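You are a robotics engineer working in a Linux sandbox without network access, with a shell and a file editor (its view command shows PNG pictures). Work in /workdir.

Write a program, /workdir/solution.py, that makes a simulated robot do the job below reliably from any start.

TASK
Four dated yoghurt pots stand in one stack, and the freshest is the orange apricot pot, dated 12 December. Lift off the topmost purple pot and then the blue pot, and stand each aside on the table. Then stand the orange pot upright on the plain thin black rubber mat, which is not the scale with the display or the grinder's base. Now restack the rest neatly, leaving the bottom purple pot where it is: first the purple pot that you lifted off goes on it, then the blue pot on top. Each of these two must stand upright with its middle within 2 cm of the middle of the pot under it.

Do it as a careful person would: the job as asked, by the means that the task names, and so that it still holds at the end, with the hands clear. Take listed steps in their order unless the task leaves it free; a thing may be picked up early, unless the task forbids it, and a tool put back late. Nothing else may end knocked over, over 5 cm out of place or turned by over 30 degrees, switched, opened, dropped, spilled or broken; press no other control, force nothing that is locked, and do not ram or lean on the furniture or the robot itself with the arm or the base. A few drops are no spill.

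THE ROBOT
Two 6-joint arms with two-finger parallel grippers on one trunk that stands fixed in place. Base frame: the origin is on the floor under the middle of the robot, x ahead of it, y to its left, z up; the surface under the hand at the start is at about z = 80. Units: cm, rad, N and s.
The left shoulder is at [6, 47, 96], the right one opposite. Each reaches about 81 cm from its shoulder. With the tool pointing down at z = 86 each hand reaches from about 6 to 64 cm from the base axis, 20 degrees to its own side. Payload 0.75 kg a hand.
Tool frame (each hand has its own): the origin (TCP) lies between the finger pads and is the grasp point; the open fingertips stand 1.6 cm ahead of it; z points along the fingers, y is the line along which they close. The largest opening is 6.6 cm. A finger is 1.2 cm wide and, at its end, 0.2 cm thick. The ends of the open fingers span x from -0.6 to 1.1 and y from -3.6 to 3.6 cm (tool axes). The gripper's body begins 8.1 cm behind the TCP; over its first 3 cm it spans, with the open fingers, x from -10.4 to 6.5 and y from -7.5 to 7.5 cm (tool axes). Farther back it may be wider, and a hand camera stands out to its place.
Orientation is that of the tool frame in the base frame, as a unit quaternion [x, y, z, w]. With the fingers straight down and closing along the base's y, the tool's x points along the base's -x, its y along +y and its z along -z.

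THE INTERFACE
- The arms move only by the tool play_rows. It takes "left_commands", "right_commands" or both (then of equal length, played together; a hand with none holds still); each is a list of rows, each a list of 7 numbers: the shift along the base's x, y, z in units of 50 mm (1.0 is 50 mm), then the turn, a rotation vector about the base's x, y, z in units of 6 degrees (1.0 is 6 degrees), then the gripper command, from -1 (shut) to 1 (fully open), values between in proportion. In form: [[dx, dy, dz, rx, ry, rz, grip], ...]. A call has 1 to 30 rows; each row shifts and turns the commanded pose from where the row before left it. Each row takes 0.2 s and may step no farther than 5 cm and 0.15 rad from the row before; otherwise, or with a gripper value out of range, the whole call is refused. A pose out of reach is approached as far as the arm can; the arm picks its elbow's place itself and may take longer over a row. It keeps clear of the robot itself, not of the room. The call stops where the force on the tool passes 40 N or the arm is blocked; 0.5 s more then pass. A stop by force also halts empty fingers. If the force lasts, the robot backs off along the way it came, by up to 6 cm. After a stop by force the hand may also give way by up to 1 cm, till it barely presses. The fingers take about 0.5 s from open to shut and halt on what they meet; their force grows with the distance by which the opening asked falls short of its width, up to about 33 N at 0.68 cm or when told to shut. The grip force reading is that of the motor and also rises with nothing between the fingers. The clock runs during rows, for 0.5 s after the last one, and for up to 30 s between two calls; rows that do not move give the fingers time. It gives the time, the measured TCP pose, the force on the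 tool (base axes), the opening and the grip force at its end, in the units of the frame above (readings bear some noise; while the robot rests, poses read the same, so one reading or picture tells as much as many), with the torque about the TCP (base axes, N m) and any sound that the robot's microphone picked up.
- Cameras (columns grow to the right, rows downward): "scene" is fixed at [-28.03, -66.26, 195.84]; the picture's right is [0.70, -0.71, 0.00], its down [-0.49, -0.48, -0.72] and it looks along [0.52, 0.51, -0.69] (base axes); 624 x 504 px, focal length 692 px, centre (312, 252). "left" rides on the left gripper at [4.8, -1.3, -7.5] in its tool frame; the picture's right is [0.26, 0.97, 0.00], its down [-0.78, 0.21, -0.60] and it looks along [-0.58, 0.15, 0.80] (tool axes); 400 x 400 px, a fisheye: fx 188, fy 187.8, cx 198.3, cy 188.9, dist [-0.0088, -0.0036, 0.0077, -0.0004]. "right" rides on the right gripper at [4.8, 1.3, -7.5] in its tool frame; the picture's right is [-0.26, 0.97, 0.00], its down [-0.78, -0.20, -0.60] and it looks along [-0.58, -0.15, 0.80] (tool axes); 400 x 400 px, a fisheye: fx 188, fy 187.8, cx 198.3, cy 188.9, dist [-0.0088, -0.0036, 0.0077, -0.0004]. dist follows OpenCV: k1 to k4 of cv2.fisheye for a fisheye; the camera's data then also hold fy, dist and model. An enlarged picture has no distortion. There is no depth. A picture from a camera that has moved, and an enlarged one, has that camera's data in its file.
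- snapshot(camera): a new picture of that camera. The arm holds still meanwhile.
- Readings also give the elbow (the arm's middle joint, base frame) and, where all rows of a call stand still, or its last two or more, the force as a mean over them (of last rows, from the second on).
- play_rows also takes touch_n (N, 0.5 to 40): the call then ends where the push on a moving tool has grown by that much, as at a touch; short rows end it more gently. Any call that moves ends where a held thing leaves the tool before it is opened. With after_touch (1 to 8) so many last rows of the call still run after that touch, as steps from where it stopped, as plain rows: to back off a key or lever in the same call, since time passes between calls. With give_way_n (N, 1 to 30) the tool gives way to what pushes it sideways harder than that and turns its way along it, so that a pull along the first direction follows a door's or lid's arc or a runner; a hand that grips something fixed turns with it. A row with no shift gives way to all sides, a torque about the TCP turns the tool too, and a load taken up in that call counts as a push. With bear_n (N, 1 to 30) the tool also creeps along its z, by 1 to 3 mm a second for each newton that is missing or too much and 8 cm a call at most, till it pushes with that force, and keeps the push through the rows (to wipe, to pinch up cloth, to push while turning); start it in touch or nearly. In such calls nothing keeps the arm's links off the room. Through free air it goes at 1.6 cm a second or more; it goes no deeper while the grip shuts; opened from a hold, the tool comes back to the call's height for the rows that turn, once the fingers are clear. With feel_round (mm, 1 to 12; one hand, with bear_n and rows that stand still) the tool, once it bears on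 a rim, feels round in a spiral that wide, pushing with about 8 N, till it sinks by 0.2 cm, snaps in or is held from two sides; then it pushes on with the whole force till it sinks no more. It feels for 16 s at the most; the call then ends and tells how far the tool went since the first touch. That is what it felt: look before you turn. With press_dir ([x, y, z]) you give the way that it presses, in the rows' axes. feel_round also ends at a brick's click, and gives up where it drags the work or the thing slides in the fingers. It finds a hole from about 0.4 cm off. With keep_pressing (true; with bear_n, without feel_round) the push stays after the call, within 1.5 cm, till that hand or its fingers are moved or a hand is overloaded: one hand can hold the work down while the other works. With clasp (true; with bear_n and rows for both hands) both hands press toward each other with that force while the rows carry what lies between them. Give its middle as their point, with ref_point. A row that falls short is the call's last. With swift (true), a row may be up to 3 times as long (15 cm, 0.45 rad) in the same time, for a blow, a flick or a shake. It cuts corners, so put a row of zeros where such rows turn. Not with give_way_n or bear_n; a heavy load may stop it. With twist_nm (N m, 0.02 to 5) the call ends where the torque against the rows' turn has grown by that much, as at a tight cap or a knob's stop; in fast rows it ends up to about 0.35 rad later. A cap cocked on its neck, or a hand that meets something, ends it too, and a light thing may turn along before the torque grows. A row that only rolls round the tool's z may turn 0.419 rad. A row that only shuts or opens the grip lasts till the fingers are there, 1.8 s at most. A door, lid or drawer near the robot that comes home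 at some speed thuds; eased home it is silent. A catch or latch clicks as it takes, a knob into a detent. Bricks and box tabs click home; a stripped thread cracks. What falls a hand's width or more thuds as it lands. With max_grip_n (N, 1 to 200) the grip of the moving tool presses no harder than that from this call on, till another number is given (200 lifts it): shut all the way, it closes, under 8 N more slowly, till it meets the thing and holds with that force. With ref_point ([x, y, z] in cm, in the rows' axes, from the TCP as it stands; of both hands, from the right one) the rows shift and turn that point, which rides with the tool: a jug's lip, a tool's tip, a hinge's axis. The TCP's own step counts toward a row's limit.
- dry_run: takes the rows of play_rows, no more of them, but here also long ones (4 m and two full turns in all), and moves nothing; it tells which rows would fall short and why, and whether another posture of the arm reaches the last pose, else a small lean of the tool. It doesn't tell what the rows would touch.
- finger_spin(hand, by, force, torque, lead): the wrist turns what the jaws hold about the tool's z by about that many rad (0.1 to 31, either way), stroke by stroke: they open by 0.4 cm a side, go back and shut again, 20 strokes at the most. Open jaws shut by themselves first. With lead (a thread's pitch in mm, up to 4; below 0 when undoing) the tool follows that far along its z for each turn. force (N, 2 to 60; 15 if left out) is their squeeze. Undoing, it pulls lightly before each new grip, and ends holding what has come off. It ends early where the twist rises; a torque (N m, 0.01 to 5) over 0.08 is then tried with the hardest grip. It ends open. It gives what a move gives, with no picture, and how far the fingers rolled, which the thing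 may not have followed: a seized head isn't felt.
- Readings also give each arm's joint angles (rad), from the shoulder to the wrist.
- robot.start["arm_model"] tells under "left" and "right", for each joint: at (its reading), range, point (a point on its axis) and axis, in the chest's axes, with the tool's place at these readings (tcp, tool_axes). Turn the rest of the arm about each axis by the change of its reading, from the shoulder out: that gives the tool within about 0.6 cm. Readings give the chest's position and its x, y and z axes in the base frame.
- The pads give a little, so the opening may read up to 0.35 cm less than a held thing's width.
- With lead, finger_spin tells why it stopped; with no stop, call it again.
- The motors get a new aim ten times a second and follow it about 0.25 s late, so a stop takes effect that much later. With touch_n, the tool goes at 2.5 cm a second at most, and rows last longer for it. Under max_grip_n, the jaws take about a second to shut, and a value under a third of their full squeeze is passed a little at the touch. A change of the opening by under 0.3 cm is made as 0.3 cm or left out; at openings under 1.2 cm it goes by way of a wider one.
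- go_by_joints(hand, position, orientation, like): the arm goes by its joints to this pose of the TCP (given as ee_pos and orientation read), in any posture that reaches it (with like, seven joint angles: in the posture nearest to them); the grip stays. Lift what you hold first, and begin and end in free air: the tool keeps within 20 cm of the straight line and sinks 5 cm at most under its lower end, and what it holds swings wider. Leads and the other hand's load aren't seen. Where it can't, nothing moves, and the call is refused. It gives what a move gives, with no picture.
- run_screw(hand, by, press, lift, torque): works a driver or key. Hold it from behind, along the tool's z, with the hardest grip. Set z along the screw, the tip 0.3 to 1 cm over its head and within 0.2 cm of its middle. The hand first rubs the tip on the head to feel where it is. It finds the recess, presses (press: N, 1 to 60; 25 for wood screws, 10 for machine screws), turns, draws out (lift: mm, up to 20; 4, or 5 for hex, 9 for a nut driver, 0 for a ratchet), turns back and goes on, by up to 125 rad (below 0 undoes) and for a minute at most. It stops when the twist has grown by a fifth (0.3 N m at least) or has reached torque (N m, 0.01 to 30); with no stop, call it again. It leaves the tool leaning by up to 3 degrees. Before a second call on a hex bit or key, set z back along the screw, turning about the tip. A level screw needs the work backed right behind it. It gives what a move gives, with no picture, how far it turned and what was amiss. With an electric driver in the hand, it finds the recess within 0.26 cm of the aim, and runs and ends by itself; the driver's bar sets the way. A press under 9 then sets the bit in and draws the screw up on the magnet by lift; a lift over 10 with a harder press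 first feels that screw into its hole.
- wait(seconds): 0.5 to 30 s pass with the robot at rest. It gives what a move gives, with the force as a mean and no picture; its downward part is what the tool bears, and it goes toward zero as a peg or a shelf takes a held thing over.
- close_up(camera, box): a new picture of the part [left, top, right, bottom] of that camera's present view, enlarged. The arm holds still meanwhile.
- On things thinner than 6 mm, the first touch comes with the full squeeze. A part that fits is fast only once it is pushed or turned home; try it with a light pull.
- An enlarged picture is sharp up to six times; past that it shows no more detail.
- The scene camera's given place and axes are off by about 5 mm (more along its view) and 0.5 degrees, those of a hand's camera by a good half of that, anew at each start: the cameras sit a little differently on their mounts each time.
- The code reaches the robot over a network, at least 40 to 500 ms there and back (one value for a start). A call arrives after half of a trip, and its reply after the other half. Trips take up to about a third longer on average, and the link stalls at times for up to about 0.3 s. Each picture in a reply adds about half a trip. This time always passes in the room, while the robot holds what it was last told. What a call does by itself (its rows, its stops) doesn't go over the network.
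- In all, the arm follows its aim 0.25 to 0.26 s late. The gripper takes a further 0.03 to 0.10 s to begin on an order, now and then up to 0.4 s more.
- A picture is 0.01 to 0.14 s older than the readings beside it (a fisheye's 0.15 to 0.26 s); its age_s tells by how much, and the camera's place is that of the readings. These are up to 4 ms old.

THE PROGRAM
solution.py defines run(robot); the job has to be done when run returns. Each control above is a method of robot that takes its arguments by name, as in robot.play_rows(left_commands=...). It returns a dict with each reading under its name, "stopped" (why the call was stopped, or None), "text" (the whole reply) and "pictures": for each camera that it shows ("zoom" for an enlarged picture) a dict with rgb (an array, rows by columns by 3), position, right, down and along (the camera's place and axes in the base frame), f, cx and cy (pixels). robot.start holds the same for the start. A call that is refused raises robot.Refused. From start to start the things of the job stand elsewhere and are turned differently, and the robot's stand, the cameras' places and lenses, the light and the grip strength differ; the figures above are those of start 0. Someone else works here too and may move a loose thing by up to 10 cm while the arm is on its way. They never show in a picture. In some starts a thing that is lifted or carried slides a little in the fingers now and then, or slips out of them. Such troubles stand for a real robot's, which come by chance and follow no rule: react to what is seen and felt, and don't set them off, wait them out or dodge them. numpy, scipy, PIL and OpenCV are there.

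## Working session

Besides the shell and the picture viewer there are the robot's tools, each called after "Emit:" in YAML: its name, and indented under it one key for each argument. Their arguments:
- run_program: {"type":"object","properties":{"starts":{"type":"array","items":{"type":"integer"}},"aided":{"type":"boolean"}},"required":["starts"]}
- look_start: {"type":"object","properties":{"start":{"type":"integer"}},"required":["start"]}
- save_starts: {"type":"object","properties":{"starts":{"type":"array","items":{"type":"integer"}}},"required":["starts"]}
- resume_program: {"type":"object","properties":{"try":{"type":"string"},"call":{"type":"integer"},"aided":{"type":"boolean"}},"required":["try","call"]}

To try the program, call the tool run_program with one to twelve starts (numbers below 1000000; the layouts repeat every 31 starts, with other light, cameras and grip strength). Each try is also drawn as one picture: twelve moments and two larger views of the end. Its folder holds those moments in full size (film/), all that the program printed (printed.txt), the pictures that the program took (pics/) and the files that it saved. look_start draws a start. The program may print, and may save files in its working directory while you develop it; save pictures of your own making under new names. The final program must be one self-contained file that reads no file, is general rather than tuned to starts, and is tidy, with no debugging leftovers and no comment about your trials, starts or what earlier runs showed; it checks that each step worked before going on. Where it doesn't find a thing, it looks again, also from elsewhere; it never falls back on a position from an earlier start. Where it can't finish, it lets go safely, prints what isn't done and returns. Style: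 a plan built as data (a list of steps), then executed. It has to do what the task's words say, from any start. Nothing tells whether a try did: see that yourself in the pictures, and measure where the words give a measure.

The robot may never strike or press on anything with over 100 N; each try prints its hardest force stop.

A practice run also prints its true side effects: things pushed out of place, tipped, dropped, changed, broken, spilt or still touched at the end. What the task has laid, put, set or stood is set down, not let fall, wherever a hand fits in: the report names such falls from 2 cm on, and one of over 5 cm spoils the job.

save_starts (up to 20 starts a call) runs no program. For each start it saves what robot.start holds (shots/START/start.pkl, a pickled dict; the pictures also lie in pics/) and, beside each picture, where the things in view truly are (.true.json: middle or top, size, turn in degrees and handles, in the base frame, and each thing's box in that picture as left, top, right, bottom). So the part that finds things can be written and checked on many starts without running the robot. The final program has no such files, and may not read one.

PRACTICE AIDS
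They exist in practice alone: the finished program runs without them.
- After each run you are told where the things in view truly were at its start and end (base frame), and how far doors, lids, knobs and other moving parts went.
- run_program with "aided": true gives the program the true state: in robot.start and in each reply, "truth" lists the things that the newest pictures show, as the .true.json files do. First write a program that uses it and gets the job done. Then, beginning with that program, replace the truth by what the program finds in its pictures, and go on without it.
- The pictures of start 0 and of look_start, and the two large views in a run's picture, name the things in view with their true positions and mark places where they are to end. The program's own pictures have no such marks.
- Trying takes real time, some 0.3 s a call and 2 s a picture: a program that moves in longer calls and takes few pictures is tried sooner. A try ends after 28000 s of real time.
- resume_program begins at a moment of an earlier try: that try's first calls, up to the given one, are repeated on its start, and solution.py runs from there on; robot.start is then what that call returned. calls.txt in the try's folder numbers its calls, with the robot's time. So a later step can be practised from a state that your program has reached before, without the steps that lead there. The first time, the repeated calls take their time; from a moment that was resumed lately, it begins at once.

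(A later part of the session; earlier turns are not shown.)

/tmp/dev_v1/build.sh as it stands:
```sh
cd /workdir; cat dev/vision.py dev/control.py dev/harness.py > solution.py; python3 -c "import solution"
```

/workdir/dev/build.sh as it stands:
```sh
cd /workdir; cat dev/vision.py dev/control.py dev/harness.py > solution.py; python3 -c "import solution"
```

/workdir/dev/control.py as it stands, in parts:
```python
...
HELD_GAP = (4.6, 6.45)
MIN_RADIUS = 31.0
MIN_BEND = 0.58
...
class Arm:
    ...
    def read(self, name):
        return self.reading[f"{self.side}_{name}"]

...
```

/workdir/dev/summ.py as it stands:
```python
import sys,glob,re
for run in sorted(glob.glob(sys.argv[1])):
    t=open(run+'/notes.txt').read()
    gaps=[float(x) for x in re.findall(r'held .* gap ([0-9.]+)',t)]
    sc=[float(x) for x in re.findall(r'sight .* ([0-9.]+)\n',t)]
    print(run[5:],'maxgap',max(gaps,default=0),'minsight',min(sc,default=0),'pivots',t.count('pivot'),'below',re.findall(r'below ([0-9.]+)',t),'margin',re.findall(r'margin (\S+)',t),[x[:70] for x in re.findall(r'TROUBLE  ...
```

Emit:
run_program:
  starts: [28,30,6,13,16,22,0,10]
  aided: true

```text
start 28: the program ran to its end; ended at 398 s after 261 calls; force stops 0; side effects: none; picture: runs/018_start28/film.png
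truly, at the start (base frame, cm): yoghurt pot middle [49.0, 10.0, 103.5], turned -90.0 degrees; wooden table top [69.9, 35.0, 80.0], turned -90.0 degrees; yoghurt pot middle [49.0, 10.0, 96.8], turned -90.0 degrees; yoghurt pot middle [49.0, 10.0, 90.1], turned -90.0 degrees; tamping mat middle [50.7, -7.4, 80.3], turned 156.0 degrees; yoghurt pot middle [49.0, 10.0, 83.4], turned -90.0 degrees; kitchen scale tare button middle [54.4, -36.5, 81.9], slid to -0.0 (shut 0.0, open 0.2)
truly, at the end (base frame, cm): yoghurt pot middle [49.2, 10.0, 90.1], turned -90.0 degrees; wooden table top [69.9, 35.0, 80.0], turned -90.0 degrees; yoghurt pot middle [49.2, 10.1, 96.8], turned -90.0 degrees; yoghurt pot middle [51.2, -6.8, 84.0], turned -116.0 degrees; tamping mat middle [50.7, -7.4, 80.3], turned 156.0 degrees; yoghurt pot middle [49.0, 10.0, 83.4], turned -90.0 degrees; kitchen scale tare button middle [54.4, -36.5, 81.9], slid to -0.0 (shut 0.0, open 0.2)
truly, parts that move: kitchen scale tare button slides from 0 (shut) to 2 (open) mm: -0 at the start, -0 to -0 on the way, -0 at the end; basket box lid turns from 0 (shut) to 150 (open) degrees: -0 at the start, -0 to -0 on the way, -0 at the end; tamper box lid turns from 0 (shut) to 150 (open) degrees: -0 at the start, -0 to -0 on the way, -0 at the end
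Trouble: the mat lies badly for the left arm

start 30: the program ran to its end; ended at 339 s after 239 calls; force stops 0; side effects: none; picture: runs/018_start30/film.png
truly, at the start (base frame, cm): yoghurt pot middle [44.0, 10.0, 103.5], turned -90.0 degrees; wooden table top [64.9, 35.0, 80.0], turned -90.0 degrees; yoghurt pot middle [44.0, 10.0, 96.8], turned -90.0 degrees; yoghurt pot middle [44.0, 10.0, 90.1], turned -90.0 degrees; tamping mat middle [48.0, -9.6, 80.3], turned -22.0 degrees; yoghurt pot middle [44.0, 10.0, 83.4], turned -90.0 degrees; basket box lid middle [59.0, 51.1, 86.4], turned to -0.0 degrees (shut 0.0, open 150.0); sponge middle [57.0, -47.0, 81.6]; basket box middle [59.4, 51.4, 83.2], turned 132.0 degrees
truly, at the end (base frame, cm): yoghurt pot middle [44.3, 10.1, 90.1], turned -93.0 degrees; wooden table top [64.9, 35.0, 80.0], turned -90.0 degrees; yoghurt pot middle [44.5, 10.2, 96.8], turned -91.0 degrees; yoghurt pot middle [48.5, -9.0, 84.0], turned -107.0 degrees; tamping mat middle [48.0, -9.6, 80.3], turned -22.0 degrees; yoghurt pot middle [44.0, 10.0, 83.4], turned -90.0 degrees; basket box lid middle [59.0, 51.1, 86.4], turned to -0.0 degrees (shut 0.0, open 150.0); sponge middle [57.0, -47.0, 81.6]; basket box middle [59.4, 51.4, 83.2], turned 132.0 degrees
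truly, parts that move: basket box lid turns from 0 (shut) to 150 (open) degrees: -0 at the start, -0 to -0 on the way, -0 at the end; tamper box lid turns from 0 (shut) to 150 (open) degrees: -0 at the start, -0 to -0 on the way, -0 at the end; kitchen scale tare button slides from 0 (shut) to 2 (open) mm: -0 at the start, -0 to -0 on the way, -0 at the end

start 6: the program ran to its end; ended at 327 s after 225 calls; force stops 0; side effects: none; picture: runs/018_start6/film.png
truly, at the start (base frame, cm): yoghurt pot middle [44.0, 5.0, 103.5], turned -90.0 degrees; wooden table top [64.9, 30.0, 80.0], turned -90.0 degrees; yoghurt pot middle [44.0, 5.0, 96.8], turned -90.0 degrees; yoghurt pot middle [44.0, 5.0, 90.1], turned -90.0 degrees; tamping mat middle [47.9, -10.0, 80.3], turned 87.0 degrees; yoghurt pot middle [44.0, 5.0, 83.4], turned -90.0 degrees; basket box lid middle [59.0, 46.1, 86.4], turned to -0.0 degrees (shut 0.0, open 150.0); sponge middle [57.0, -52.0, 81.6]; basket box middle [59.4, 46.4, 83.2], turned 132.0 degrees
truly, at the end (base frame, cm): yoghurt pot middle [44.3, 4.7, 90.1], turned -89.0 degrees; wooden table top [64.9, 30.0, 80.0], turned -90.0 degrees; yoghurt pot middle [44.3, 4.7, 96.8], turned -89.0 degrees; yoghurt pot middle [48.9, -9.2, 84.0], turned -103.0 degrees; tamping mat middle [47.9, -10.0, 80.3], turned 87.0 degrees; yoghurt pot middle [44.0, 5.0, 83.4], turned -90.0 degrees; basket box lid middle [59.0, 46.1, 86.4], turned to -0.0 degrees (shut 0.0, open 150.0); sponge middle [57.0, -52.0, 81.6]; basket box middle [59.4, 46.4, 83.2], turned 132.0 degrees
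truly, parts that move: basket box lid turns from 0 (shut) to 150 (open) degrees: -0 at the start, -0 to -0 on the way, -0 at the end; kitchen scale tare button slides from 0 (shut) to 2 (open) mm: -0 at the start, -0 to -0 on the way, -0 at the end; tamper box lid turns from 0 (shut) to 150 (open) degrees: -0 at the start, -0 to -0 on the way, -0 at the end; brew lever turns from 0 (shut) to 62 (open) degrees: -0 at the start, -0 to -0 on the way, -0 at the end

start 13: the program ran to its end; ended at 307 s after 219 calls; force stops 0; side effects: none; picture: runs/018_start13/film.png
truly, at the start (base frame, cm): yoghurt pot middle [49.0, 0.0, 103.5], turned -90.0 degrees; wooden table top [69.9, 25.0, 80.0], turned -90.0 degrees; yoghurt pot middle [49.0, 0.0, 96.8], turned -90.0 degrees; yoghurt pot middle [49.0, 0.0, 90.1], turned -90.0 degrees; tamping mat middle [53.4, -17.7, 80.3], turned 50.0 degrees; yoghurt pot middle [49.0, 0.0, 83.4], turned -90.0 degrees
truly, at the end (base frame, cm): yoghurt pot middle [49.2, -0.2, 90.1], turned -90.0 degrees; wooden table top [69.9, 25.0, 80.0], turned -90.0 degrees; yoghurt pot middle [49.4, -0.2, 96.8], turned -90.0 degrees; yoghurt pot middle [53.5, -17.7, 84.0], turned -106.0 degrees; tamping mat middle [53.4, -17.7, 80.3], turned 50.0 degrees; yoghurt pot middle [49.0, 0.0, 83.4], turned -90.0 degrees
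truly, parts that move: basket box lid turns from 0 (shut) to 150 (open) degrees: -0 at the start, -0 to -0 on the way, -0 at the end; tamper box lid turns from 0 (shut) to 150 (open) degrees: -0 at the start, -0 to -0 on the way, -0 at the end; kitchen scale tare button slides from 0 (shut) to 2 (open) mm: -0 at the start, -0 to -0 on the way, -0 at the end

start 16: the program ran to its end; ended at 402 s after 266 calls; force stops 0; side effects: none; picture: runs/018_start16/film.png
truly, at the start (base frame, cm): yoghurt pot middle [44.0, 10.0, 103.5], turned -90.0 degrees; wooden table top [64.9, 35.0, 80.0], turned -90.0 degrees; yoghurt pot middle [44.0, 10.0, 96.8], turned -90.0 degrees; yoghurt pot middle [44.0, 10.0, 90.1], turned -90.0 degrees; tamping mat middle [51.1, -3.6, 80.3], turned -11.0 degrees; yoghurt pot middle [44.0, 10.0, 83.4], turned -90.0 degrees; basket box lid middle [59.0, 51.1, 86.4], turned to -0.0 degrees (shut 0.0, open 150.0); sponge middle [57.0, -47.0, 81.6]; basket box middle [59.4, 51.4, 83.2], turned 132.0 degrees
truly, at the end (base frame, cm): yoghurt pot middle [44.2, 9.8, 90.1], turned -86.0 degrees; wooden table top [64.9, 35.0, 80.0], turned -90.0 degrees; yoghurt pot middle [44.4, 9.9, 96.8], turned -86.0 degrees; yoghurt pot middle [51.6, -3.1, 84.0], turned -104.0 degrees; tamping mat middle [51.1, -3.6, 80.3], turned -11.0 degrees; yoghurt pot middle [44.0, 10.0, 83.4], turned -90.0 degrees; basket box lid middle [59.0, 51.1, 86.4], turned to -0.0 degrees (shut 0.0, open 150.0); sponge middle [57.0, -47.0, 81.6]; basket box middle [59.4, 51.4, 83.2], turned 132.0 degrees
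truly, parts that move: basket box lid turns from 0 (shut) to 150 (open) degrees: -0 at the start, -0 to -0 on the way, -0 at the end; tamper box lid turns from 0 (shut) to 150 (open) degrees: -0 at the start, -0 to -0 on the way, -0 at the end; kitchen scale tare button slides from 0 (shut) to 2 (open) mm: -0 at the start, -0 to -0 on the way, -0 at the end
Trouble: the upper purple pot is out of the left arm's reach
Trouble: the blue pot has slid in the fingers

start 22: the program ran to its end; ended at 309 s after 212 calls; force stops 0; side effects: none; picture: runs/018_start22/film.png
truly, at the start (base frame, cm): yoghurt pot middle [44.0, 10.0, 103.5], turned -90.0 degrees; wooden table top [64.9, 35.0, 80.0], turned -90.0 degrees; yoghurt pot middle [44.0, 10.0, 96.8], turned -90.0 degrees; yoghurt pot middle [44.0, 10.0, 90.1], turned -90.0 degrees; tamping mat middle [44.3, -7.9, 80.3], turned -110.0 degrees; yoghurt pot middle [44.0, 10.0, 83.4], turned -90.0 degrees; basket box lid middle [59.0, 51.1, 86.4], turned to -0.0 degrees (shut 0.0, open 150.0); sponge middle [57.0, -47.0, 81.6]; basket box middle [59.4, 51.4, 83.2], turned 132.0 degrees
truly, at the end (base frame, cm): yoghurt pot middle [44.0, 10.2, 90.1], turned -91.0 degrees; wooden table top [64.9, 35.0, 80.0], turned -90.0 degrees; yoghurt pot middle [44.2, 10.0, 96.8], turned -91.0 degrees; yoghurt pot middle [44.5, -8.2, 84.0], turned -102.0 degrees; tamping mat middle [44.3, -7.9, 80.3], turned -110.0 degrees; yoghurt pot middle [44.0, 10.0, 83.4], turned -90.0 degrees; basket box lid middle [59.0, 51.1, 86.4], turned to -0.0 degrees (shut 0.0, open 150.0); sponge middle [57.0, -47.0, 81.6]; basket box middle [59.4, 51.4, 83.2], turned 132.0 degrees
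truly, parts that move: basket box lid turns from 0 (shut) to 150 (open) degrees: -0 at the start, -0 to -0 on the way, -0 at the end; tamper box lid turns from 0 (shut) to 150 (open) degrees: -0 at the start, -0 to -0 on the way, -0 at the end; brew lever turns from 0 (shut) to 62 (open) degrees: -0 at the start, -0 to -0 on the way, -0 at the end

start 0: the program ran to its end; ended at 375 s after 226 calls; force stops 0; side effects: none; picture: runs/018_start0/film.png
truly, at the start (base frame, cm): yoghurt pot middle [44.0, 0.0, 103.5], turned -90.0 degrees; wooden table top [64.9, 25.0, 80.0], turned -90.0 degrees; yoghurt pot middle [44.0, 0.0, 96.8], turned -90.0 degrees; yoghurt pot middle [44.0, 0.0, 90.1], turned -90.0 degrees; tamping mat middle [44.6, -17.7, 80.3], turned -152.0 degrees; yoghurt pot middle [44.0, 0.0, 83.4], turned -90.0 degrees; kitchen scale tare button middle [49.4, -46.5, 81.9], slid to -0.0 (shut 0.0, open 0.2); basket box lid middle [59.0, 41.1, 86.4], turned to -0.0 degrees (shut 0.0, open 150.0); espresso cup middle [52.5, 66.0, 82.8], turned 180.0 degrees; basket box middle [59.4, 41.4, 83.2], turned 132.0 degrees; sponge middle [57.0, -57.0, 81.6]; kitchen scale middle [58.0, -41.0, 80.9], turned -90.0 degrees
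truly, at the end (base frame, cm): yoghurt pot middle [44.3, -0.2, 90.1], turned -90.0 degrees; wooden table top [64.9, 25.0, 80.0], turned -90.0 degrees; yoghurt pot middle [44.3, -0.2, 96.8], turned -91.0 degrees; yoghurt pot middle [44.6, -17.4, 84.0], turned -104.0 degrees; tamping mat middle [44.6, -17.7, 80.3], turned -153.0 degrees; yoghurt pot middle [44.0, 0.0, 83.4], turned -91.0 degrees; kitchen scale tare button middle [49.4, -46.5, 81.9], slid to -0.0 (shut 0.0, open 0.2); basket box lid middle [59.0, 41.1, 86.4], turned to -0.0 degrees (shut 0.0, open 150.0); espresso cup middle [52.5, 66.0, 82.8], turned 180.0 degrees; basket box middle [59.4, 41.4, 83.2], turned 132.0 degrees; sponge middle [57.0, -57.0, 81.6]
truly, parts that move: kitchen scale tare button slides from 0 (shut) to 2 (open) mm: -0 at the start, -0 to -0 on the way, -0 at the end; basket box lid turns from 0 (shut) to 150 (open) degrees: -0 at the start, -0 to -0 on the way, -0 at the end; tamper box lid turns from 0 (shut) to 150 (open) degrees: -0 at the start, -0 to -0 on the way, -0 at the end

start 10: the program ran to its end; ended at 299 s after 216 calls; force stops 0; side effects: none; picture: runs/018_start10/film.png
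truly, at the start (base frame, cm): yoghurt pot middle [49.0, 5.0, 103.5], turned -90.0 degrees; wooden table top [69.9, 30.0, 80.0], turned -90.0 degrees; yoghurt pot middle [49.0, 5.0, 96.8], turned -90.0 degrees; yoghurt pot middle [49.0, 5.0, 90.1], turned -90.0 degrees; tamping mat middle [48.8, -11.1, 80.3], turned 138.0 degrees; yoghurt pot middle [49.0, 5.0, 83.4], turned -90.0 degrees; basket box lid middle [64.0, 46.1, 86.4], turned to -0.0 degrees (shut 0.0, open 150.0)
truly, at the end (base frame, cm): yoghurt pot middle [49.1, 4.7, 90.1], turned -89.0 degrees; wooden table top [69.9, 30.0, 80.0], turned -90.0 degrees; yoghurt pot middle [49.5, 4.5, 96.8], turned -91.0 degrees; yoghurt pot middle [48.1, -10.9, 84.0], turned -99.0 degrees; tamping mat middle [48.8, -11.1, 80.3], turned 138.0 degrees; yoghurt pot middle [49.0, 5.0, 83.4], turned -90.0 degrees; basket box lid middle [64.0, 46.1, 86.4], turned to -0.0 degrees (shut 0.0, open 150.0)
truly, parts that move: basket box lid turns from 0 (shut) to 150 (open) degrees: -0 at the start, -0 to -0 on the way, -0 at the end; tamper box lid turns from 0 (shut) to 150 (open) degrees: -0 at the start, -0 to -0 on the way, -0 at the end; right table drawer slides from 0 (shut) to 280 (open) mm: 0 at the start, 0 to 0 on the way, 0 at the end; kitchen scale tare button slides from 0 (shut) to 2 (open) mm: -0 at the start, -0 to -0 on the way, -0 at the end
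```

```bash
cd /workdir && grep -E "KICK|effort|TROUBLE|STEP|spot|mat " runs/018_start28/notes.txt | cut -c1-150 | sed -n 8,40p; echo; awk '/STEP Step\(pot=.upper purple., onto=.bottom/{f=1} f' runs/018_start16/notes.txt | grep -vE "miss|down|held|glide" | cut -c1-170 | head -24
cat > dev/bump.py <<'E'
# pots that moved while they were not being handled
import sys,glob,re,numpy as np
for run in sorted(glob.glob(sys.argv[1])):
    prev=None; out=[]
    for l in open(run+'/notes.txt'):
        if ' truth ' not in l: continue
        P=np.array([[float(x) for x in m.split(',')] for m in re.findall(r'y\[(.*?)\]',l)])
        if prev is not None and len(P)==len(prev)==4:
            d=np.linalg.norm(P[:,None]-prev[None],axis=2); from scipy.optimize import linear_sum_assignment as A
            i,j=A(d**.5); mv=np.sort(d[i,j])
            if mv[-2]>0.35: out.append((l.split(']')[0]+']',round(mv[-2],1)))
        prev=P
    print(run[5:],out)
E
python3 dev/bump.py 'runs/018_*'
```

```text
[45 69s] STEP Step(pot='blue', onto='table', lasts=False)
[45 69s] effort left 0.00 -25.17
[45 69s] effort right 59.99 44.21
[68 105s] #25 spot [52.67 34.92 80.11] [52.67 34.92 80.11]
[68 105s] KICK spot [ 8.24 -5.66  0.  ]
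[84 125s] KICK mat [-7.55 -6.56  0.  ]
[84 125s] STEP Step(pot='orange', onto='mat', lasts=True)
[84 125s] effort left 0.00 -9.50
[84 125s] effort right 0.00 -11.26
[103 153s] #37 mat [50.41 -8.44 80.57] 0.94 was [ 44.37 -14.52  80.52]
[103 153s] TROUBLE the mat lies badly for the left arm
[106 158s] #40 spot [38.93  1.71 80.03] [38.93  4.71 80.03]
[126 188s] STEP Step(pot='orange', onto='mat', lasts=True)
[126 188s] effort left 2.69 35.91
[126 188s] effort right 0.00 -20.99
[149 224s] #53 mat [52.07 -8.02 80.08] 0.96 was [50.41 -8.44 80.57]
[149 224s] mat spot [52.07 -8.02 80.08] room 3.00
[169 252s] #57 mat [ 53.17 -10.11  80.46] 0.87 was [52.07 -8.02 80.08]
[169 252s] STEP Step(pot='upper purple', onto='bottom purple', lasts=True)
[169 252s] effort left 0.00 -25.19
[169 252s] effort right 33.74 55.87
[210 314s] STEP Step(pot='blue', onto='upper purple', lasts=True)
[210 314s] effort left 0.00 -25.01
[210 314s] effort right 58.12 23.66
[248 370s] effort left 0.00 -25.15
[248 370s] effort right 0.00 -11.39
[250 372s] effort left 0.00 -24.97
[250 372s] effort right 0.00 -11.30
[252 375s] effort left 3.32 45.06
[252 375s] effort right 0.00 -21.89
[258 390s] #99 mat [51.24 -7.84 79.87] 0.95 was [ 53.17 -10.11  80.46]

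[121 176s] STEP Step(pot='upper purple', onto='bottom purple', lasts=True)
[121 176s] effort left 0.00 -25.18
[121 176s] effort right 30.72 47.88
[127 190s]    truth t[51.1,-3.6,80.3]/0 y[51.6,-3.1,84.0]/0 y[38.8,29.6,83.4]/0 y[45.4,52.7,83.4]/0 y[44.0,10.0,83.4]/0
[127 190s] #43 sight 13.00 upper purple d [-9.24  4.15 -0.04] at [38.81 29.8  79.79] lean [0.26 0.68] 0.66
[129 192s]    truth t[51.1,-3.6,80.3]/0 y[51.6,-3.1,84.0]/0 y[38.8,29.6,83.4]/0 y[45.4,52.7,83.4]/0 y[44.0,10.0,83.4]/0
[129 192s] #44 sight 13.00 upper purple d [-0.27  0.14  0.16] at [38.56 30.03 79.95] lean [0.32 0.2 ] 0.70
[129 192s] TROUBLE the upper purple pot is out of the left arm's reach
[132 200s] STEP Step(pot='upper purple', onto='bottom purple', lasts=True)
[132 200s] effort left 0.67 -14.78
[132 200s] effort right 27.15 18.30
[135 204s]    truth t[51.1,-3.6,80.3]/0 y[51.6,-3.1,84.0]/0 y[38.8,29.6,83.4]/0 y[45.4,52.7,83.4]/0 y[44.0,10.0,83.4]/0
[135 204s] #45 sight 13.00 upper purple d [ 0.17 -0.09 -0.23] at [38.77 29.96 79.73] lean [ 0.17 -0.31] 0.68
[137 208s]    truth t[51.1,-3.6,80.3]/0 y[51.6,-3.1,84.0]/0 y[38.8,29.6,83.4]/0 y[45.4,52.7,83.4]/0 y[44.0,10.0,83.4]/0
[137 208s] #46 sight 6.60 upper purple d [0.82 1.19 0.01] at [39.69 31.18 79.76] lean [-1.03 -1.28] 0.65
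[139 210s]    truth t[51.1,-3.6,80.3]/0 y[51.6,-3.1,84.0]/0 y[38.8,29.6,83.4]/0 y[45.4,52.7,83.4]/0 y[44.0,10.0,83.4]/0
[139 210s] #47 sight 5.10 upper purple d [-0.16 -0.46 -0.06] at [39.42 30.66 79.66] lean [ 0.13 -0.36] 0.58
[141 213s]    truth t[51.1,-3.6,80.3]/0 y[51.6,-3.1,84.0]/0 y[38.8,29.6,83.4]/0 y[45.4,52.7,83.4]/0 y[44.0,10.0,83.4]/0
[141 213s] #48 sight 3.60 upper purple d [ 0.12 -0.12  0.08] at [39.53 30.56 79.76] lean [ 0.37 -0.61] 0.56
[143 215s]    truth t[51.1,-3.6,80.3]/0 y[51.6,-3.1,84.0]/0 y[38.8,29.6,83.4]/0 y[45.4,52.7,83.4]/0 y[44.0,10.0,83.4]/0
[143 215s] #49 sight 2.60 upper purple d [-0.1  -0.08 -0.02] at [39.46 30.44 79.77] lean [0.07 0.28] 0.66
[146 218s]    truth t[51.1,-3.6,80.3]/0 y[51.6,-3.1,84.0]/0 y[38.8,29.6,83.4]/0 y[45.4,52.7,83.4]/0 y[44.0,10.0,83.4]/0
[146 218s] #50 sight 1.60 upper purple d [-0.11 -0.01  0.  ] at [39.32 30.4  79.77] lean [0.43 0.78] 0.62
[147 221s] gap 5.60 10.00
018_start0 []
018_start10 []
018_start13 []
018_start16 []
018_start22 []
018_start28 []
018_start30 []
018_start6 []
```

```bash
cd /workdir && sed -i 's/^MIN_RADIUS = 31.0/MIN_RADIUS = 29.0/' dev/control.py && sh dev/build.sh
```

```text
(no output)
```

Emit:
run_program:
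  starts: [40,41,42,43,44,45,46,47,48,49,50,51]

```text
start 40: the program ran to its end; ended at 314 s after 209 calls; force stops 0; side effects: none; picture: runs/019_start40/film.png
truly, at the start (base frame, cm): yoghurt pot middle [44.0, 5.0, 103.5], turned -90.0 degrees; wooden table top [64.9, 30.0, 80.0], turned -90.0 degrees; yoghurt pot middle [44.0, 5.0, 96.8], turned -90.0 degrees; yoghurt pot middle [44.0, 5.0, 90.1], turned -90.0 degrees; tamping mat middle [45.6, -14.6, 80.3], turned -79.0 degrees; yoghurt pot middle [44.0, 5.0, 83.4], turned -90.0 degrees; basket box lid middle [59.0, 46.1, 86.4], turned to -0.0 degrees (shut 0.0, open 150.0); sponge middle [57.0, -52.0, 81.6]; basket box middle [59.4, 46.4, 83.2], turned 132.0 degrees
truly, at the end (base frame, cm): yoghurt pot middle [44.0, 5.0, 90.1], turned -89.0 degrees; wooden table top [64.9, 30.0, 80.0], turned -90.0 degrees; yoghurt pot middle [44.0, 4.9, 96.8], turned -90.0 degrees; yoghurt pot middle [46.0, -14.3, 84.0], turned -105.0 degrees; tamping mat middle [45.6, -14.6, 80.3], turned -79.0 degrees; yoghurt pot middle [44.0, 5.0, 83.4], turned -90.0 degrees; basket box lid middle [59.0, 46.1, 86.4], turned to -0.0 degrees (shut 0.0, open 150.0); sponge middle [57.0, -52.0, 81.6]; basket box middle [59.4, 46.4, 83.2], turned 132.0 degrees
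truly, parts that move: basket box lid turns from 0 (shut) to 150 (open) degrees: -0 at the start, -0 to -0 on the way, -0 at the end; tamper box lid turns from 0 (shut) to 150 (open) degrees: -0 at the start, -0 to -0 on the way, -0 at the end; kitchen scale tare button slides from 0 (shut) to 2 (open) mm: -0 at the start, -0 to -0 on the way, -0 at the end

start 41: the program ran to its end; ended at 315 s after 207 calls; force stops 0; side effects: none; picture: runs/019_start41/film.png
truly, at the start (base frame, cm): yoghurt pot middle [49.0, 5.0, 103.5], turned -90.0 degrees; wooden table top [69.9, 30.0, 80.0], turned -90.0 degrees; yoghurt pot middle [49.0, 5.0, 96.8], turned -90.0 degrees; yoghurt pot middle [49.0, 5.0, 90.1], turned -90.0 degrees; tamping mat middle [48.8, -11.1, 80.3], turned 138.0 degrees; yoghurt pot middle [49.0, 5.0, 83.4], turned -90.0 degrees; basket box lid middle [64.0, 46.1, 86.4], turned to -0.0 degrees (shut 0.0, open 150.0)
truly, at the end (base frame, cm): yoghurt pot middle [49.3, 4.8, 90.1], turned -89.0 degrees; wooden table top [69.9, 30.0, 80.0], turned -90.0 degrees; yoghurt pot middle [49.6, 5.0, 96.8], turned -90.0 degrees; yoghurt pot middle [49.5, -10.9, 84.0], turned -96.0 degrees; tamping mat middle [48.8, -11.1, 80.3], turned 138.0 degrees; yoghurt pot middle [49.0, 5.0, 83.4], turned -90.0 degrees; basket box lid middle [64.0, 46.1, 86.4], turned to -0.0 degrees (shut 0.0, open 150.0)
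truly, parts that move: basket box lid turns from 0 (shut) to 150 (open) degrees: -0 at the start, -0 to -0 on the way, -0 at the end; tamper box lid turns from 0 (shut) to 150 (open) degrees: -0 at the start, -0 to -0 on the way, -0 at the end

start 42: the program ran to its end; ended at 381 s after 216 calls; force stops 0; side effects: none; picture: runs/019_start42/film.png
truly, at the start (base frame, cm): yoghurt pot middle [44.0, 5.0, 103.5], turned -90.0 degrees; wooden table top [64.9, 30.0, 80.0], turned -90.0 degrees; yoghurt pot middle [44.0, 5.0, 96.8], turned -90.0 degrees; yoghurt pot middle [44.0, 5.0, 90.1], turned -90.0 degrees; tamping mat middle [49.0, -13.5, 80.3], turned 75.0 degrees; yoghurt pot middle [44.0, 5.0, 83.4], turned -90.0 degrees; basket box lid middle [59.0, 46.1, 86.4], turned to -0.0 degrees (shut 0.0, open 150.0); sponge middle [57.0, -52.0, 81.6]; basket box middle [59.4, 46.4, 83.2], turned 132.0 degrees
truly, at the end (base frame, cm): yoghurt pot middle [44.3, 4.7, 90.1], turned -89.0 degrees; wooden table top [64.9, 30.0, 80.0], turned -90.0 degrees; yoghurt pot middle [44.7, 4.7, 96.8], turned -91.0 degrees; yoghurt pot middle [49.4, -13.1, 84.0], turned -106.0 degrees; tamping mat middle [49.0, -13.5, 80.3], turned 75.0 degrees; yoghurt pot middle [44.0, 5.0, 83.4], turned -90.0 degrees; basket box lid middle [59.0, 46.1, 86.4], turned to -0.0 degrees (shut 0.0, open 150.0); sponge middle [57.0, -52.0, 81.6]; basket box middle [59.4, 46.4, 83.2], turned 132.0 degrees
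truly, parts that move: basket box lid turns from 0 (shut) to 150 (open) degrees: -0 at the start, -0 to -0 on the way, -0 at the end; tamper box lid turns from 0 (shut) to 150 (open) degrees: -0 at the start, -0 to -0 on the way, -0 at the end; kitchen scale tare button slides from 0 (shut) to 2 (open) mm: -0 at the start, -0 to -0 on the way, -0 at the end

start 43: the program ran to its end; ended at 320 s after 226 calls; force stops 0; side effects: none; picture: runs/019_start43/film.png
truly, at the start (base frame, cm): yoghurt pot middle [44.0, 5.0, 103.5], turned -90.0 degrees; wooden table top [64.9, 30.0, 80.0], turned -90.0 degrees; yoghurt pot middle [44.0, 5.0, 96.8], turned -90.0 degrees; yoghurt pot middle [44.0, 5.0, 90.1], turned -90.0 degrees; tamping mat middle [48.1, -12.1, 80.3], turned -3.0 degrees; yoghurt pot middle [44.0, 5.0, 83.4], turned -90.0 degrees; kitchen scale tare button middle [49.4, -41.5, 81.9], slid to -0.0 (shut 0.0, open 0.2); basket box lid middle [59.0, 46.1, 86.4], turned to -0.0 degrees (shut 0.0, open 150.0); sponge middle [57.0, -52.0, 81.6]; basket box middle [59.4, 46.4, 83.2], turned 132.0 degrees
truly, at the end (base frame, cm): yoghurt pot middle [43.9, 4.9, 90.1], turned -88.0 degrees; wooden table top [64.9, 30.0, 80.0], turned -90.0 degrees; yoghurt pot middle [44.2, 4.8, 96.8], turned -90.0 degrees; yoghurt pot middle [48.5, -11.8, 84.0], turned -104.0 degrees; tamping mat middle [48.1, -12.1, 80.3], turned -3.0 degrees; yoghurt pot middle [44.0, 5.0, 83.4], turned -90.0 degrees; kitchen scale tare button middle [49.4, -41.5, 81.9], slid to -0.0 (shut 0.0, open 0.2); sponge middle [57.0, -52.0, 81.6]
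truly, parts that move: kitchen scale tare button slides from 0 (shut) to 2 (open) mm: -0 at the start, -0 to -0 on the way, -0 at the end; basket box lid turns from 0 (shut) to 150 (open) degrees: -0 at the start, -0 to -0 on the way, -0 at the end; tamper box lid turns from 0 (shut) to 150 (open) degrees: -0 at the start, -0 to -0 on the way, -0 at the end

start 44: the program ran to its end; ended at 374 s after 212 calls; force stops 0; side effects: none; picture: runs/019_start44/film.png
truly, at the start (base frame, cm): yoghurt pot middle [49.0, 0.0, 103.5], turned -90.0 degrees; wooden table top [69.9, 25.0, 80.0], turned -90.0 degrees; yoghurt pot middle [49.0, 0.0, 96.8], turned -90.0 degrees; yoghurt pot middle [49.0, 0.0, 90.1], turned -90.0 degrees; tamping mat middle [53.4, -17.7, 80.3], turned 50.0 degrees; yoghurt pot middle [49.0, 0.0, 83.4], turned -90.0 degrees
truly, at the end (base frame, cm): yoghurt pot middle [49.0, 0.0, 90.1], turned -89.0 degrees; wooden table top [69.9, 25.0, 80.0], turned -90.0 degrees; yoghurt pot middle [49.0, 0.0, 96.8], turned -91.0 degrees; yoghurt pot middle [54.0, -17.3, 84.0], turned -106.0 degrees; tamping mat middle [53.4, -17.7, 80.3], turned 50.0 degrees; yoghurt pot middle [49.0, 0.0, 83.4], turned -90.0 degrees
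truly, parts that move: basket box lid turns from 0 (shut) to 150 (open) degrees: -0 at the start, -0 to -0 on the way, -0 at the end; tamper box lid turns from 0 (shut) to 150 (open) degrees: -0 at the start, -0 to -0 on the way, -0 at the end; kitchen scale tare button slides from 0 (shut) to 2 (open) mm: -0 at the start, -0 to -0 on the way, -0 at the end

start 45: the program ran to its end; ended at 352 s after 229 calls; force stops 0; side effects: none; picture: runs/019_start45/film.png
truly, at the start (base frame, cm): yoghurt pot middle [44.0, 0.0, 103.5], turned -90.0 degrees; wooden table top [64.9, 25.0, 80.0], turned -90.0 degrees; yoghurt pot middle [44.0, 0.0, 96.8], turned -90.0 degrees; yoghurt pot middle [44.0, 0.0, 90.1], turned -90.0 degrees; tamping mat middle [45.3, -16.2, 80.3], turned 13.0 degrees; yoghurt pot middle [44.0, 0.0, 83.4], turned -90.0 degrees; basket box lid middle [59.0, 41.1, 86.4], turned to -0.0 degrees (shut 0.0, open 150.0); basket box middle [59.4, 41.4, 83.2], turned 132.0 degrees; espresso cup middle [52.5, 66.0, 82.8], turned 180.0 degrees; sponge middle [57.0, -57.0, 81.6]
truly, at the end (base frame, cm): yoghurt pot middle [44.2, 0.2, 90.1], turned -91.0 degrees; wooden table top [64.9, 25.0, 80.0], turned -90.0 degrees; yoghurt pot middle [44.1, 0.0, 96.8], turned -91.0 degrees; yoghurt pot middle [45.8, -16.0, 84.0], turned -103.0 degrees; tamping mat middle [45.3, -16.2, 80.3], turned 13.0 degrees; yoghurt pot middle [44.0, 0.0, 83.4], turned -90.0 degrees; basket box lid middle [59.0, 41.1, 86.4], turned to -0.0 degrees (shut 0.0, open 150.0); basket box middle [59.4, 41.4, 83.2], turned 132.0 degrees; sponge middle [57.0, -57.0, 81.6]
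truly, parts that move: basket box lid turns from 0 (shut) to 150 (open) degrees: -0 at the start, -0 to -0 on the way, -0 at the end; tamper box lid turns from 0 (shut) to 150 (open) degrees: -0 at the start, -0 to -0 on the way, -0 at the end
Trouble: the blue pot does not stand where it was

start 46: the program ran to its end; ended at 299 s after 210 calls; force stops 0; side effects: none; picture: runs/019_start46/film.png
truly, at the start (base frame, cm): yoghurt pot middle [44.0, 5.0, 103.5], turned -90.0 degrees; wooden table top [64.9, 30.0, 80.0], turned -90.0 degrees; yoghurt pot middle [44.0, 5.0, 96.8], turned -90.0 degrees; yoghurt pot middle [44.0, 5.0, 90.1], turned -90.0 degrees; tamping mat middle [48.9, -15.3, 80.3], turned -87.0 degrees; yoghurt pot middle [44.0, 5.0, 83.4], turned -90.0 degrees; kitchen scale tare button middle [49.4, -41.5, 81.9], slid to -0.0 (shut 0.0, open 0.2); basket box lid middle [59.0, 46.1, 86.4], turned to -0.0 degrees (shut 0.0, open 150.0); sponge middle [57.0, -52.0, 81.6]; basket box middle [59.4, 46.4, 83.2], turned 132.0 degrees
truly, at the end (base frame, cm): yoghurt pot middle [44.4, 5.2, 90.1], turned -88.0 degrees; wooden table top [64.9, 30.0, 80.0], turned -90.0 degrees; yoghurt pot middle [44.4, 5.0, 96.8], turned -89.0 degrees; yoghurt pot middle [49.4, -14.9, 84.0], turned -108.0 degrees; tamping mat middle [48.9, -15.3, 80.3], turned -87.0 degrees; yoghurt pot middle [44.0, 5.0, 83.4], turned -90.0 degrees; kitchen scale tare button middle [49.4, -41.5, 81.9], slid to -0.0 (shut 0.0, open 0.2); basket box lid middle [59.0, 46.1, 86.4], turned to -0.0 degrees (shut 0.0, open 150.0); sponge middle [57.0, -52.0, 81.6]; basket box middle [59.4, 46.4, 83.2], turned 132.0 degrees
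truly, parts that move: kitchen scale tare button slides from 0 (shut) to 2 (open) mm: -0 at the start, -0 to -0 on the way, -0 at the end; basket box lid turns from 0 (shut) to 150 (open) degrees: -0 at the start, -0 to -0 on the way, -0 at the end; tamper box lid turns from 0 (shut) to 150 (open) degrees: -0 at the start, -0 to -0 on the way, -0 at the end

start 47: the program ran to its end; ended at 364 s after 233 calls; force stops 0; side effects: none; picture: runs/019_start47/film.png
truly, at the start (base frame, cm): yoghurt pot middle [44.0, 10.0, 103.5], turned -90.0 degrees; wooden table top [64.9, 35.0, 80.0], turned -90.0 degrees; yoghurt pot middle [44.0, 10.0, 96.8], turned -90.0 degrees; yoghurt pot middle [44.0, 10.0, 90.1], turned -90.0 degrees; tamping mat middle [51.1, -3.6, 80.3], turned -11.0 degrees; yoghurt pot middle [44.0, 10.0, 83.4], turned -90.0 degrees; kitchen scale tare button middle [49.4, -36.5, 81.9], slid to -0.0 (shut 0.0, open 0.2); basket box lid middle [59.0, 51.1, 86.4], turned to -0.0 degrees (shut 0.0, open 150.0); sponge middle [57.0, -47.0, 81.6]; basket box middle [59.4, 51.4, 83.2], turned 132.0 degrees
truly, at the end (base frame, cm): yoghurt pot middle [44.3, 9.5, 90.1], turned -91.0 degrees; wooden table top [64.9, 35.0, 80.0], turned -90.0 degrees; yoghurt pot middle [44.5, 9.6, 96.8], turned -87.0 degrees; yoghurt pot middle [51.7, -2.9, 84.0], turned -103.0 degrees; tamping mat middle [51.1, -3.6, 80.3], turned -11.0 degrees; yoghurt pot middle [44.0, 10.0, 83.4], turned -90.0 degrees; kitchen scale tare button middle [49.4, -36.5, 81.9], slid to -0.0 (shut 0.0, open 0.2); basket box lid middle [59.0, 51.1, 86.4], turned to -0.0 degrees (shut 0.0, open 150.0); sponge middle [57.0, -47.0, 81.6]; basket box middle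 [59.4, 51.4, 83.2], turned 132.0 degrees
truly, parts that move: kitchen scale tare button slides from 0 (shut) to 2 (open) mm: -0 at the start, -0 to -0 on the way, -0 at the end; basket box lid turns from 0 (shut) to 150 (open) degrees: -0 at the start, -0 to -0 on the way, -0 at the end; tamper box lid turns from 0 (shut) to 150 (open) degrees: -0 at the start, -0 to -0 on the way, -0 at the end

start 48: the program ran to its end; ended at 334 s after 222 calls; force stops 0; side effects: none; picture: runs/019_start48/film.png
truly, at the start (base frame, cm): yoghurt pot middle [44.0, 5.0, 103.5], turned -90.0 degrees; wooden table top [64.9, 30.0, 80.0], turned -90.0 degrees; yoghurt pot middle [44.0, 5.0, 96.8], turned -90.0 degrees; yoghurt pot middle [44.0, 5.0, 90.1], turned -90.0 degrees; tamping mat middle [44.6, -14.0, 80.3], turned 100.0 degrees; yoghurt pot middle [44.0, 5.0, 83.4], turned -90.0 degrees; basket box lid middle [59.0, 46.1, 86.4], turned to -0.0 degrees (shut 0.0, open 150.0); sponge middle [57.0, -52.0, 81.6]; basket box middle [59.4, 46.4, 83.2], turned 132.0 degrees
truly, at the end (base frame, cm): yoghurt pot middle [44.0, 5.0, 90.1], turned -92.0 degrees; wooden table top [64.9, 30.0, 80.0], turned -90.0 degrees; yoghurt pot middle [44.1, 5.0, 96.8], turned -91.0 degrees; yoghurt pot middle [44.4, -14.2, 84.0], turned -99.0 degrees; tamping mat middle [44.6, -14.0, 80.3], turned 100.0 degrees; yoghurt pot middle [44.0, 5.0, 83.4], turned -90.0 degrees; basket box lid middle [59.0, 46.1, 86.4], turned to -0.0 degrees (shut 0.0, open 150.0); sponge middle [57.0, -52.0, 81.6]; basket box middle [59.4, 46.4, 83.2], turned 132.0 degrees
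truly, parts that move: basket box lid turns from 0 (shut) to 150 (open) degrees: -0 at the start, -0 to -0 on the way, -0 at the end; tamper box lid turns from 0 (shut) to 150 (open) degrees: -0 at the start, -0 to -0 on the way, -0 at the end; kitchen scale tare button slides from 0 (shut) to 2 (open) mm: -0 at the start, -0 to -0 on the way, -0 at the end

start 49: the program ran to its end; ended at 321 s after 219 calls; force stops 0; side effects: none; picture: runs/019_start49/film.png
truly, at the start (base frame, cm): yoghurt pot middle [44.0, 10.0, 103.5], turned -90.0 degrees; wooden table top [64.9, 35.0, 80.0], turned -90.0 degrees; yoghurt pot middle [44.0, 10.0, 96.8], turned -90.0 degrees; yoghurt pot middle [44.0, 10.0, 90.1], turned -90.0 degrees; tamping mat middle [47.0, -10.3, 80.3], turned -16.0 degrees; yoghurt pot middle [44.0, 10.0, 83.4], turned -90.0 degrees; kitchen scale tare button middle [49.4, -36.5, 81.9], slid to -0.0 (shut 0.0, open 0.2); basket box lid middle [59.0, 51.1, 86.4], turned to -0.0 degrees (shut 0.0, open 150.0); sponge middle [57.0, -47.0, 81.6]; basket box middle [59.4, 51.4, 83.2], turned 132.0 degrees
truly, at the end (base frame, cm): yoghurt pot middle [44.3, 10.1, 90.1], turned -87.0 degrees; wooden table top [64.9, 35.0, 80.0], turned -90.0 degrees; yoghurt pot middle [44.8, 10.3, 96.8], turned -94.0 degrees; yoghurt pot middle [47.2, -10.4, 84.0], turned -105.0 degrees; tamping mat middle [47.0, -10.3, 80.3], turned -15.0 degrees; yoghurt pot middle [44.0, 10.0, 83.4], turned -90.0 degrees; basket box lid middle [59.0, 51.1, 86.4], turned to -0.0 degrees (shut 0.0, open 150.0); sponge middle [57.0, -47.0, 81.6]; basket box middle [59.4, 51.4, 83.2], turned 132.0 degrees
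truly, parts that move: kitchen scale tare button slides from 0 (shut) to 2 (open) mm: -0 at the start, -0 to -0 on the way, -0 at the end; basket box lid turns from 0 (shut) to 150 (open) degrees: -0 at the start, -0 to -0 on the way, -0 at the end; tamper box lid turns from 0 (shut) to 150 (open) degrees: -0 at the start, -0 to -0 on the way, -0 at the end

start 50: the program ran to its end; ended at 357 s after 223 calls; force stops 0; side effects: none; picture: runs/019_start50/film.png
truly, at the start (base frame, cm): yoghurt pot middle [49.0, 5.0, 103.5], turned -90.0 degrees; wooden table top [69.9, 30.0, 80.0], turned -90.0 degrees; yoghurt pot middle [49.0, 5.0, 96.8], turned -90.0 degrees; yoghurt pot middle [49.0, 5.0, 90.1], turned -90.0 degrees; tamping mat middle [47.9, -11.6, 80.3], turned -17.0 degrees; yoghurt pot middle [49.0, 5.0, 83.4], turned -90.0 degrees; basket box lid middle [64.0, 46.1, 86.4], turned to -0.0 degrees (shut 0.0, open 150.0)
truly, at the end (base frame, cm): yoghurt pot middle [49.3, 4.6, 90.1], turned -92.0 degrees; wooden table top [69.9, 30.0, 80.0], turned -90.0 degrees; yoghurt pot middle [49.1, 4.9, 96.8], turned -90.0 degrees; yoghurt pot middle [48.6, -10.8, 84.0], turned -95.0 degrees; tamping mat middle [47.9, -11.6, 80.3], turned -17.0 degrees; yoghurt pot middle [49.0, 5.0, 83.4], turned -90.0 degrees; basket box lid middle [64.0, 46.1, 86.4], turned to -0.0 degrees (shut 0.0, open 150.0)
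truly, parts that move: basket box lid turns from 0 (shut) to 150 (open) degrees: -0 at the start, -0 to -0 on the way, -0 at the end; tamper box lid turns from 0 (shut) to 150 (open) degrees: -0 at the start, -0 to -0 on the way, -0 at the end; right table drawer slides from 0 (shut) to 280 (open) mm: 0 at the start, 0 to 0 on the way, 0 at the end; kitchen scale tare button slides from 0 (shut) to 2 (open) mm: -0 at the start, -0 to -0 on the way, -0 at the end

start 51: the program ran to its end; ended at 315 s after 210 calls; force stops 0; side effects: none; picture: runs/019_start51/film.png
truly, at the start (base frame, cm): yoghurt pot middle [44.0, 5.0, 103.5], turned -90.0 degrees; wooden table top [64.9, 30.0, 80.0], turned -90.0 degrees; yoghurt pot middle [44.0, 5.0, 96.8], turned -90.0 degrees; yoghurt pot middle [44.0, 5.0, 90.1], turned -90.0 degrees; tamping mat middle [53.4, -14.4, 80.3], turned 93.0 degrees; yoghurt pot middle [44.0, 5.0, 83.4], turned -90.0 degrees; basket box lid middle [59.0, 46.1, 86.4], turned to -0.0 degrees (shut 0.0, open 150.0); sponge middle [57.0, -52.0, 81.6]; basket box middle [59.4, 46.4, 83.2], turned 132.0 degrees
truly, at the end (base frame, cm): yoghurt pot middle [44.2, 5.0, 90.1], turned -89.0 degrees; wooden table top [64.9, 30.0, 80.0], turned -90.0 degrees; yoghurt pot middle [44.2, 5.0, 96.8], turned -90.0 degrees; yoghurt pot middle [54.1, -14.2, 84.0], turned -109.0 degrees; tamping mat middle [53.4, -14.4, 80.3], turned 93.0 degrees; yoghurt pot middle [44.0, 5.0, 83.4], turned -90.0 degrees; basket box lid middle [59.0, 46.1, 86.4], turned to -0.0 degrees (shut 0.0, open 150.0); sponge middle [57.0, -52.0, 81.6]; basket box middle [59.4, 46.4, 83.2], turned 132.0 degrees
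truly, parts that move: basket box lid turns from 0 (shut) to 150 (open) degrees: -0 at the start, -0 to -0 on the way, -0 at the end; tamper box lid turns from 0 (shut) to 150 (open) degrees: -0 at the start, -0 to -0 on the way, -0 at the end; kitchen scale tare button slides from 0 (shut) to 2 (open) mm: -0 at the start, -0 to -0 on the way, -0 at the end
```

```bash
cd /workdir && python3 dev/summ.py 'runs/019_*' | cut -c1-200; grep -B9 -A6 TROUBLE runs/019_start45/notes.txt | grep -v glide | cut -c1-170; python3 - <<'E'
import glob,re,collections
import numpy as np
by=collections.defaultdict(list)
for f in glob.glob('/workdir/runs/01[2-9]_*/notes.txt'):
    for m in re.finditer(r'#(\d+) sight (\S+) ([a-z ]+) d \[.*?\] at \[\s*\S+\s+\S+\s+(\S+?)\s*\] lean .* (\S+)\n',open(f).read()):
        if f[14:17] in('015','017'): continue
        by[m[2]].append((float(m[5]),f[14:25].replace('start','').rstrip('/')+':'+m[1]))
for k,v in sorted(by.items()): print(k,len(v),np.percentile([a for a,_ in v],[1,10,50]).round(2),sorted(v)[:4])
E
```

```text
019_start40 maxgap 5.58 minsight 0.53 pivots 0 below ['0.51', '0.46', '0.57', '0.25'] margin ['6.43', '6.47'] [] 
019_start41 maxgap 5.61 minsight 0.52 pivots 0 below ['0.75', '0.66', '0.51', '0.76'] margin ['6.46', '6.37'] [] 
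019_start42 maxgap 5.59 minsight 0.49 pivots 0 below ['1.15', '0.63', '0.52', '0.72'] margin ['6.24', '6.41'] [] 
019_start43 maxgap 5.6 minsight 0.53 pivots 0 below ['0.31', '0.40', '0.35', '0.38'] margin ['6.48', '6.48'] [] 
019_start44 maxgap 5.6 minsight 0.5 pivots 0 below ['0.42', '0.04', '0.21', '0.26'] margin ['6.45', '6.41'] [] 
019_start45 maxgap 5.58 minsight 0.41 pivots 0 below ['0.31', '0.56', '0.39', '0.58'] margin ['6.35', '6.43'] ['the blue pot does not stand where it was'] 
019_start46 maxgap 5.59 minsight 0.47 pivots 0 below ['0.68', '0.41', '0.48', '0.72'] margin ['6.41', '6.41'] [] 
019_start47 maxgap 5.84 minsight 0.53 pivots 5 below ['1.07', '0.26', '0.20', '0.92'] margin ['6.29', '6.22'] [] 
019_start48 maxgap 5.85 minsight 0.51 pivots 2 below ['0.39', '0.51', '0.59', '0.38'] margin ['5.58', '5.71'] [] 
019_start49 maxgap 5.62 minsight 0.51 pivots 0 below ['0.49', '0.74', '0.69', '0.32'] margin ['5.90', '5.85'] [] 
019_start50 maxgap 5.93 minsight 0.49 pivots 4 below ['0.54', '0.16', '0.15', '0.87'] margin ['6.15', '6.06'] [] 
019_start51 maxgap 5.61 minsight 0.5 pivots 0 below ['0.49', '0.30', '0.19', '0.70'] margin ['6.30', '6.10'] [] 
[168 250s] miss 7.00 [0.11 0.09 0.32]
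[170 252s] #61 sight 3.60 blue d [-0.01  0.11  0.02] at [50.02 30.62 80.14] lean [ 1.24 -0.02] 0.58
[170 252s] miss 4.00 [0.18 0.13 0.  ]
[172 254s] #62 sight 2.60 blue d [ 0.08  0.14 -0.02] at [50.17 30.74 80.18] lean [0.01 0.14] 0.63
[172 254s] miss 2.00 [0.07 0.03 0.07]
[174 257s] #63 sight 1.60 blue d [-0.03  0.05 -0.03] at [50.11 30.81 80.15] lean [ 0.6 -0.1] 0.41
[174 257s] TROUBLE the blue pot does not stand where it was
[178 268s] effort left 0.00 -25.08
[178 268s] effort right 44.47 16.49
1.60 266 [0.48 0.58 0.65] [(0.41, '019_45:63'), (0.47, '013_22:59'), (0.47, '013_27:61'), (0.49, '014_39:96')]
13.00 473 [0.41 0.55 0.64] [(0.23, '012_16:125'), (0.29, '012_26:47'), (0.33, '012_27:46'), (0.38, '012_22:76')]
2.00 99 [0.6  0.64 0.7 ] [(0.47, '012_16:52'), (0.6, '012_21:69'), (0.61, '012_19:65'), (0.62, '012_24:92')]
2.20 105 [0.55 0.57 0.62] [(0.55, '012_19:16'), (0.55, '012_19:27'), (0.56, '012_16:78'), (0.56, '012_24:37')]
2.50 202 [0.44 0.57 0.7 ] [(0.42, '012_22:67'), (0.43, '012_22:65'), (0.44, '012_16:50'), (0.46, '012_16:102')]
2.60 161 [0.56 0.58 0.61] [(0.56, '014_33:32'), (0.56, '018_30:53'), (0.56, '019_49:34'), (0.56, '019_49:66')]
2.80 105 [0.5  0.54 0.6 ] [(0.49, '012_19:38'), (0.5, '012_21:41'), (0.51, '012_17:39'), (0.52, '012_17:55')]
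3.50 300 [0.53 0.56 0.6 ] [(0.47, '012_18:25'), (0.51, '013_27:75'), (0.53, '013_16:25'), (0.53, '013_30:25')]
3.60 158 [0.51 0.55 0.6 ] [(0.5, '014_34:44'), (0.51, '018_22:31'), (0.51, '018_30:52'), (0.53, '014_39:31')]
3.70 128 [0.49 0.56 0.6 ] [(0.23, '013_24:58'), (0.48, '012_21:40'), (0.52, '012_19:25'), (0.52, '012_19:37')]
5.10 159 [0.5  0.56 0.61] [(0.48, '018_10:30'), (0.49, '019_45:30'), (0.51, '014_34:30'), (0.51, '018_0:30')]
6.60 164 [0.43 0.5  0.6 ] [(0.42, '018_0:29'), (0.42, '018_22:29'), (0.43, '014_33:29'), (0.43, '018_10:29')]
```

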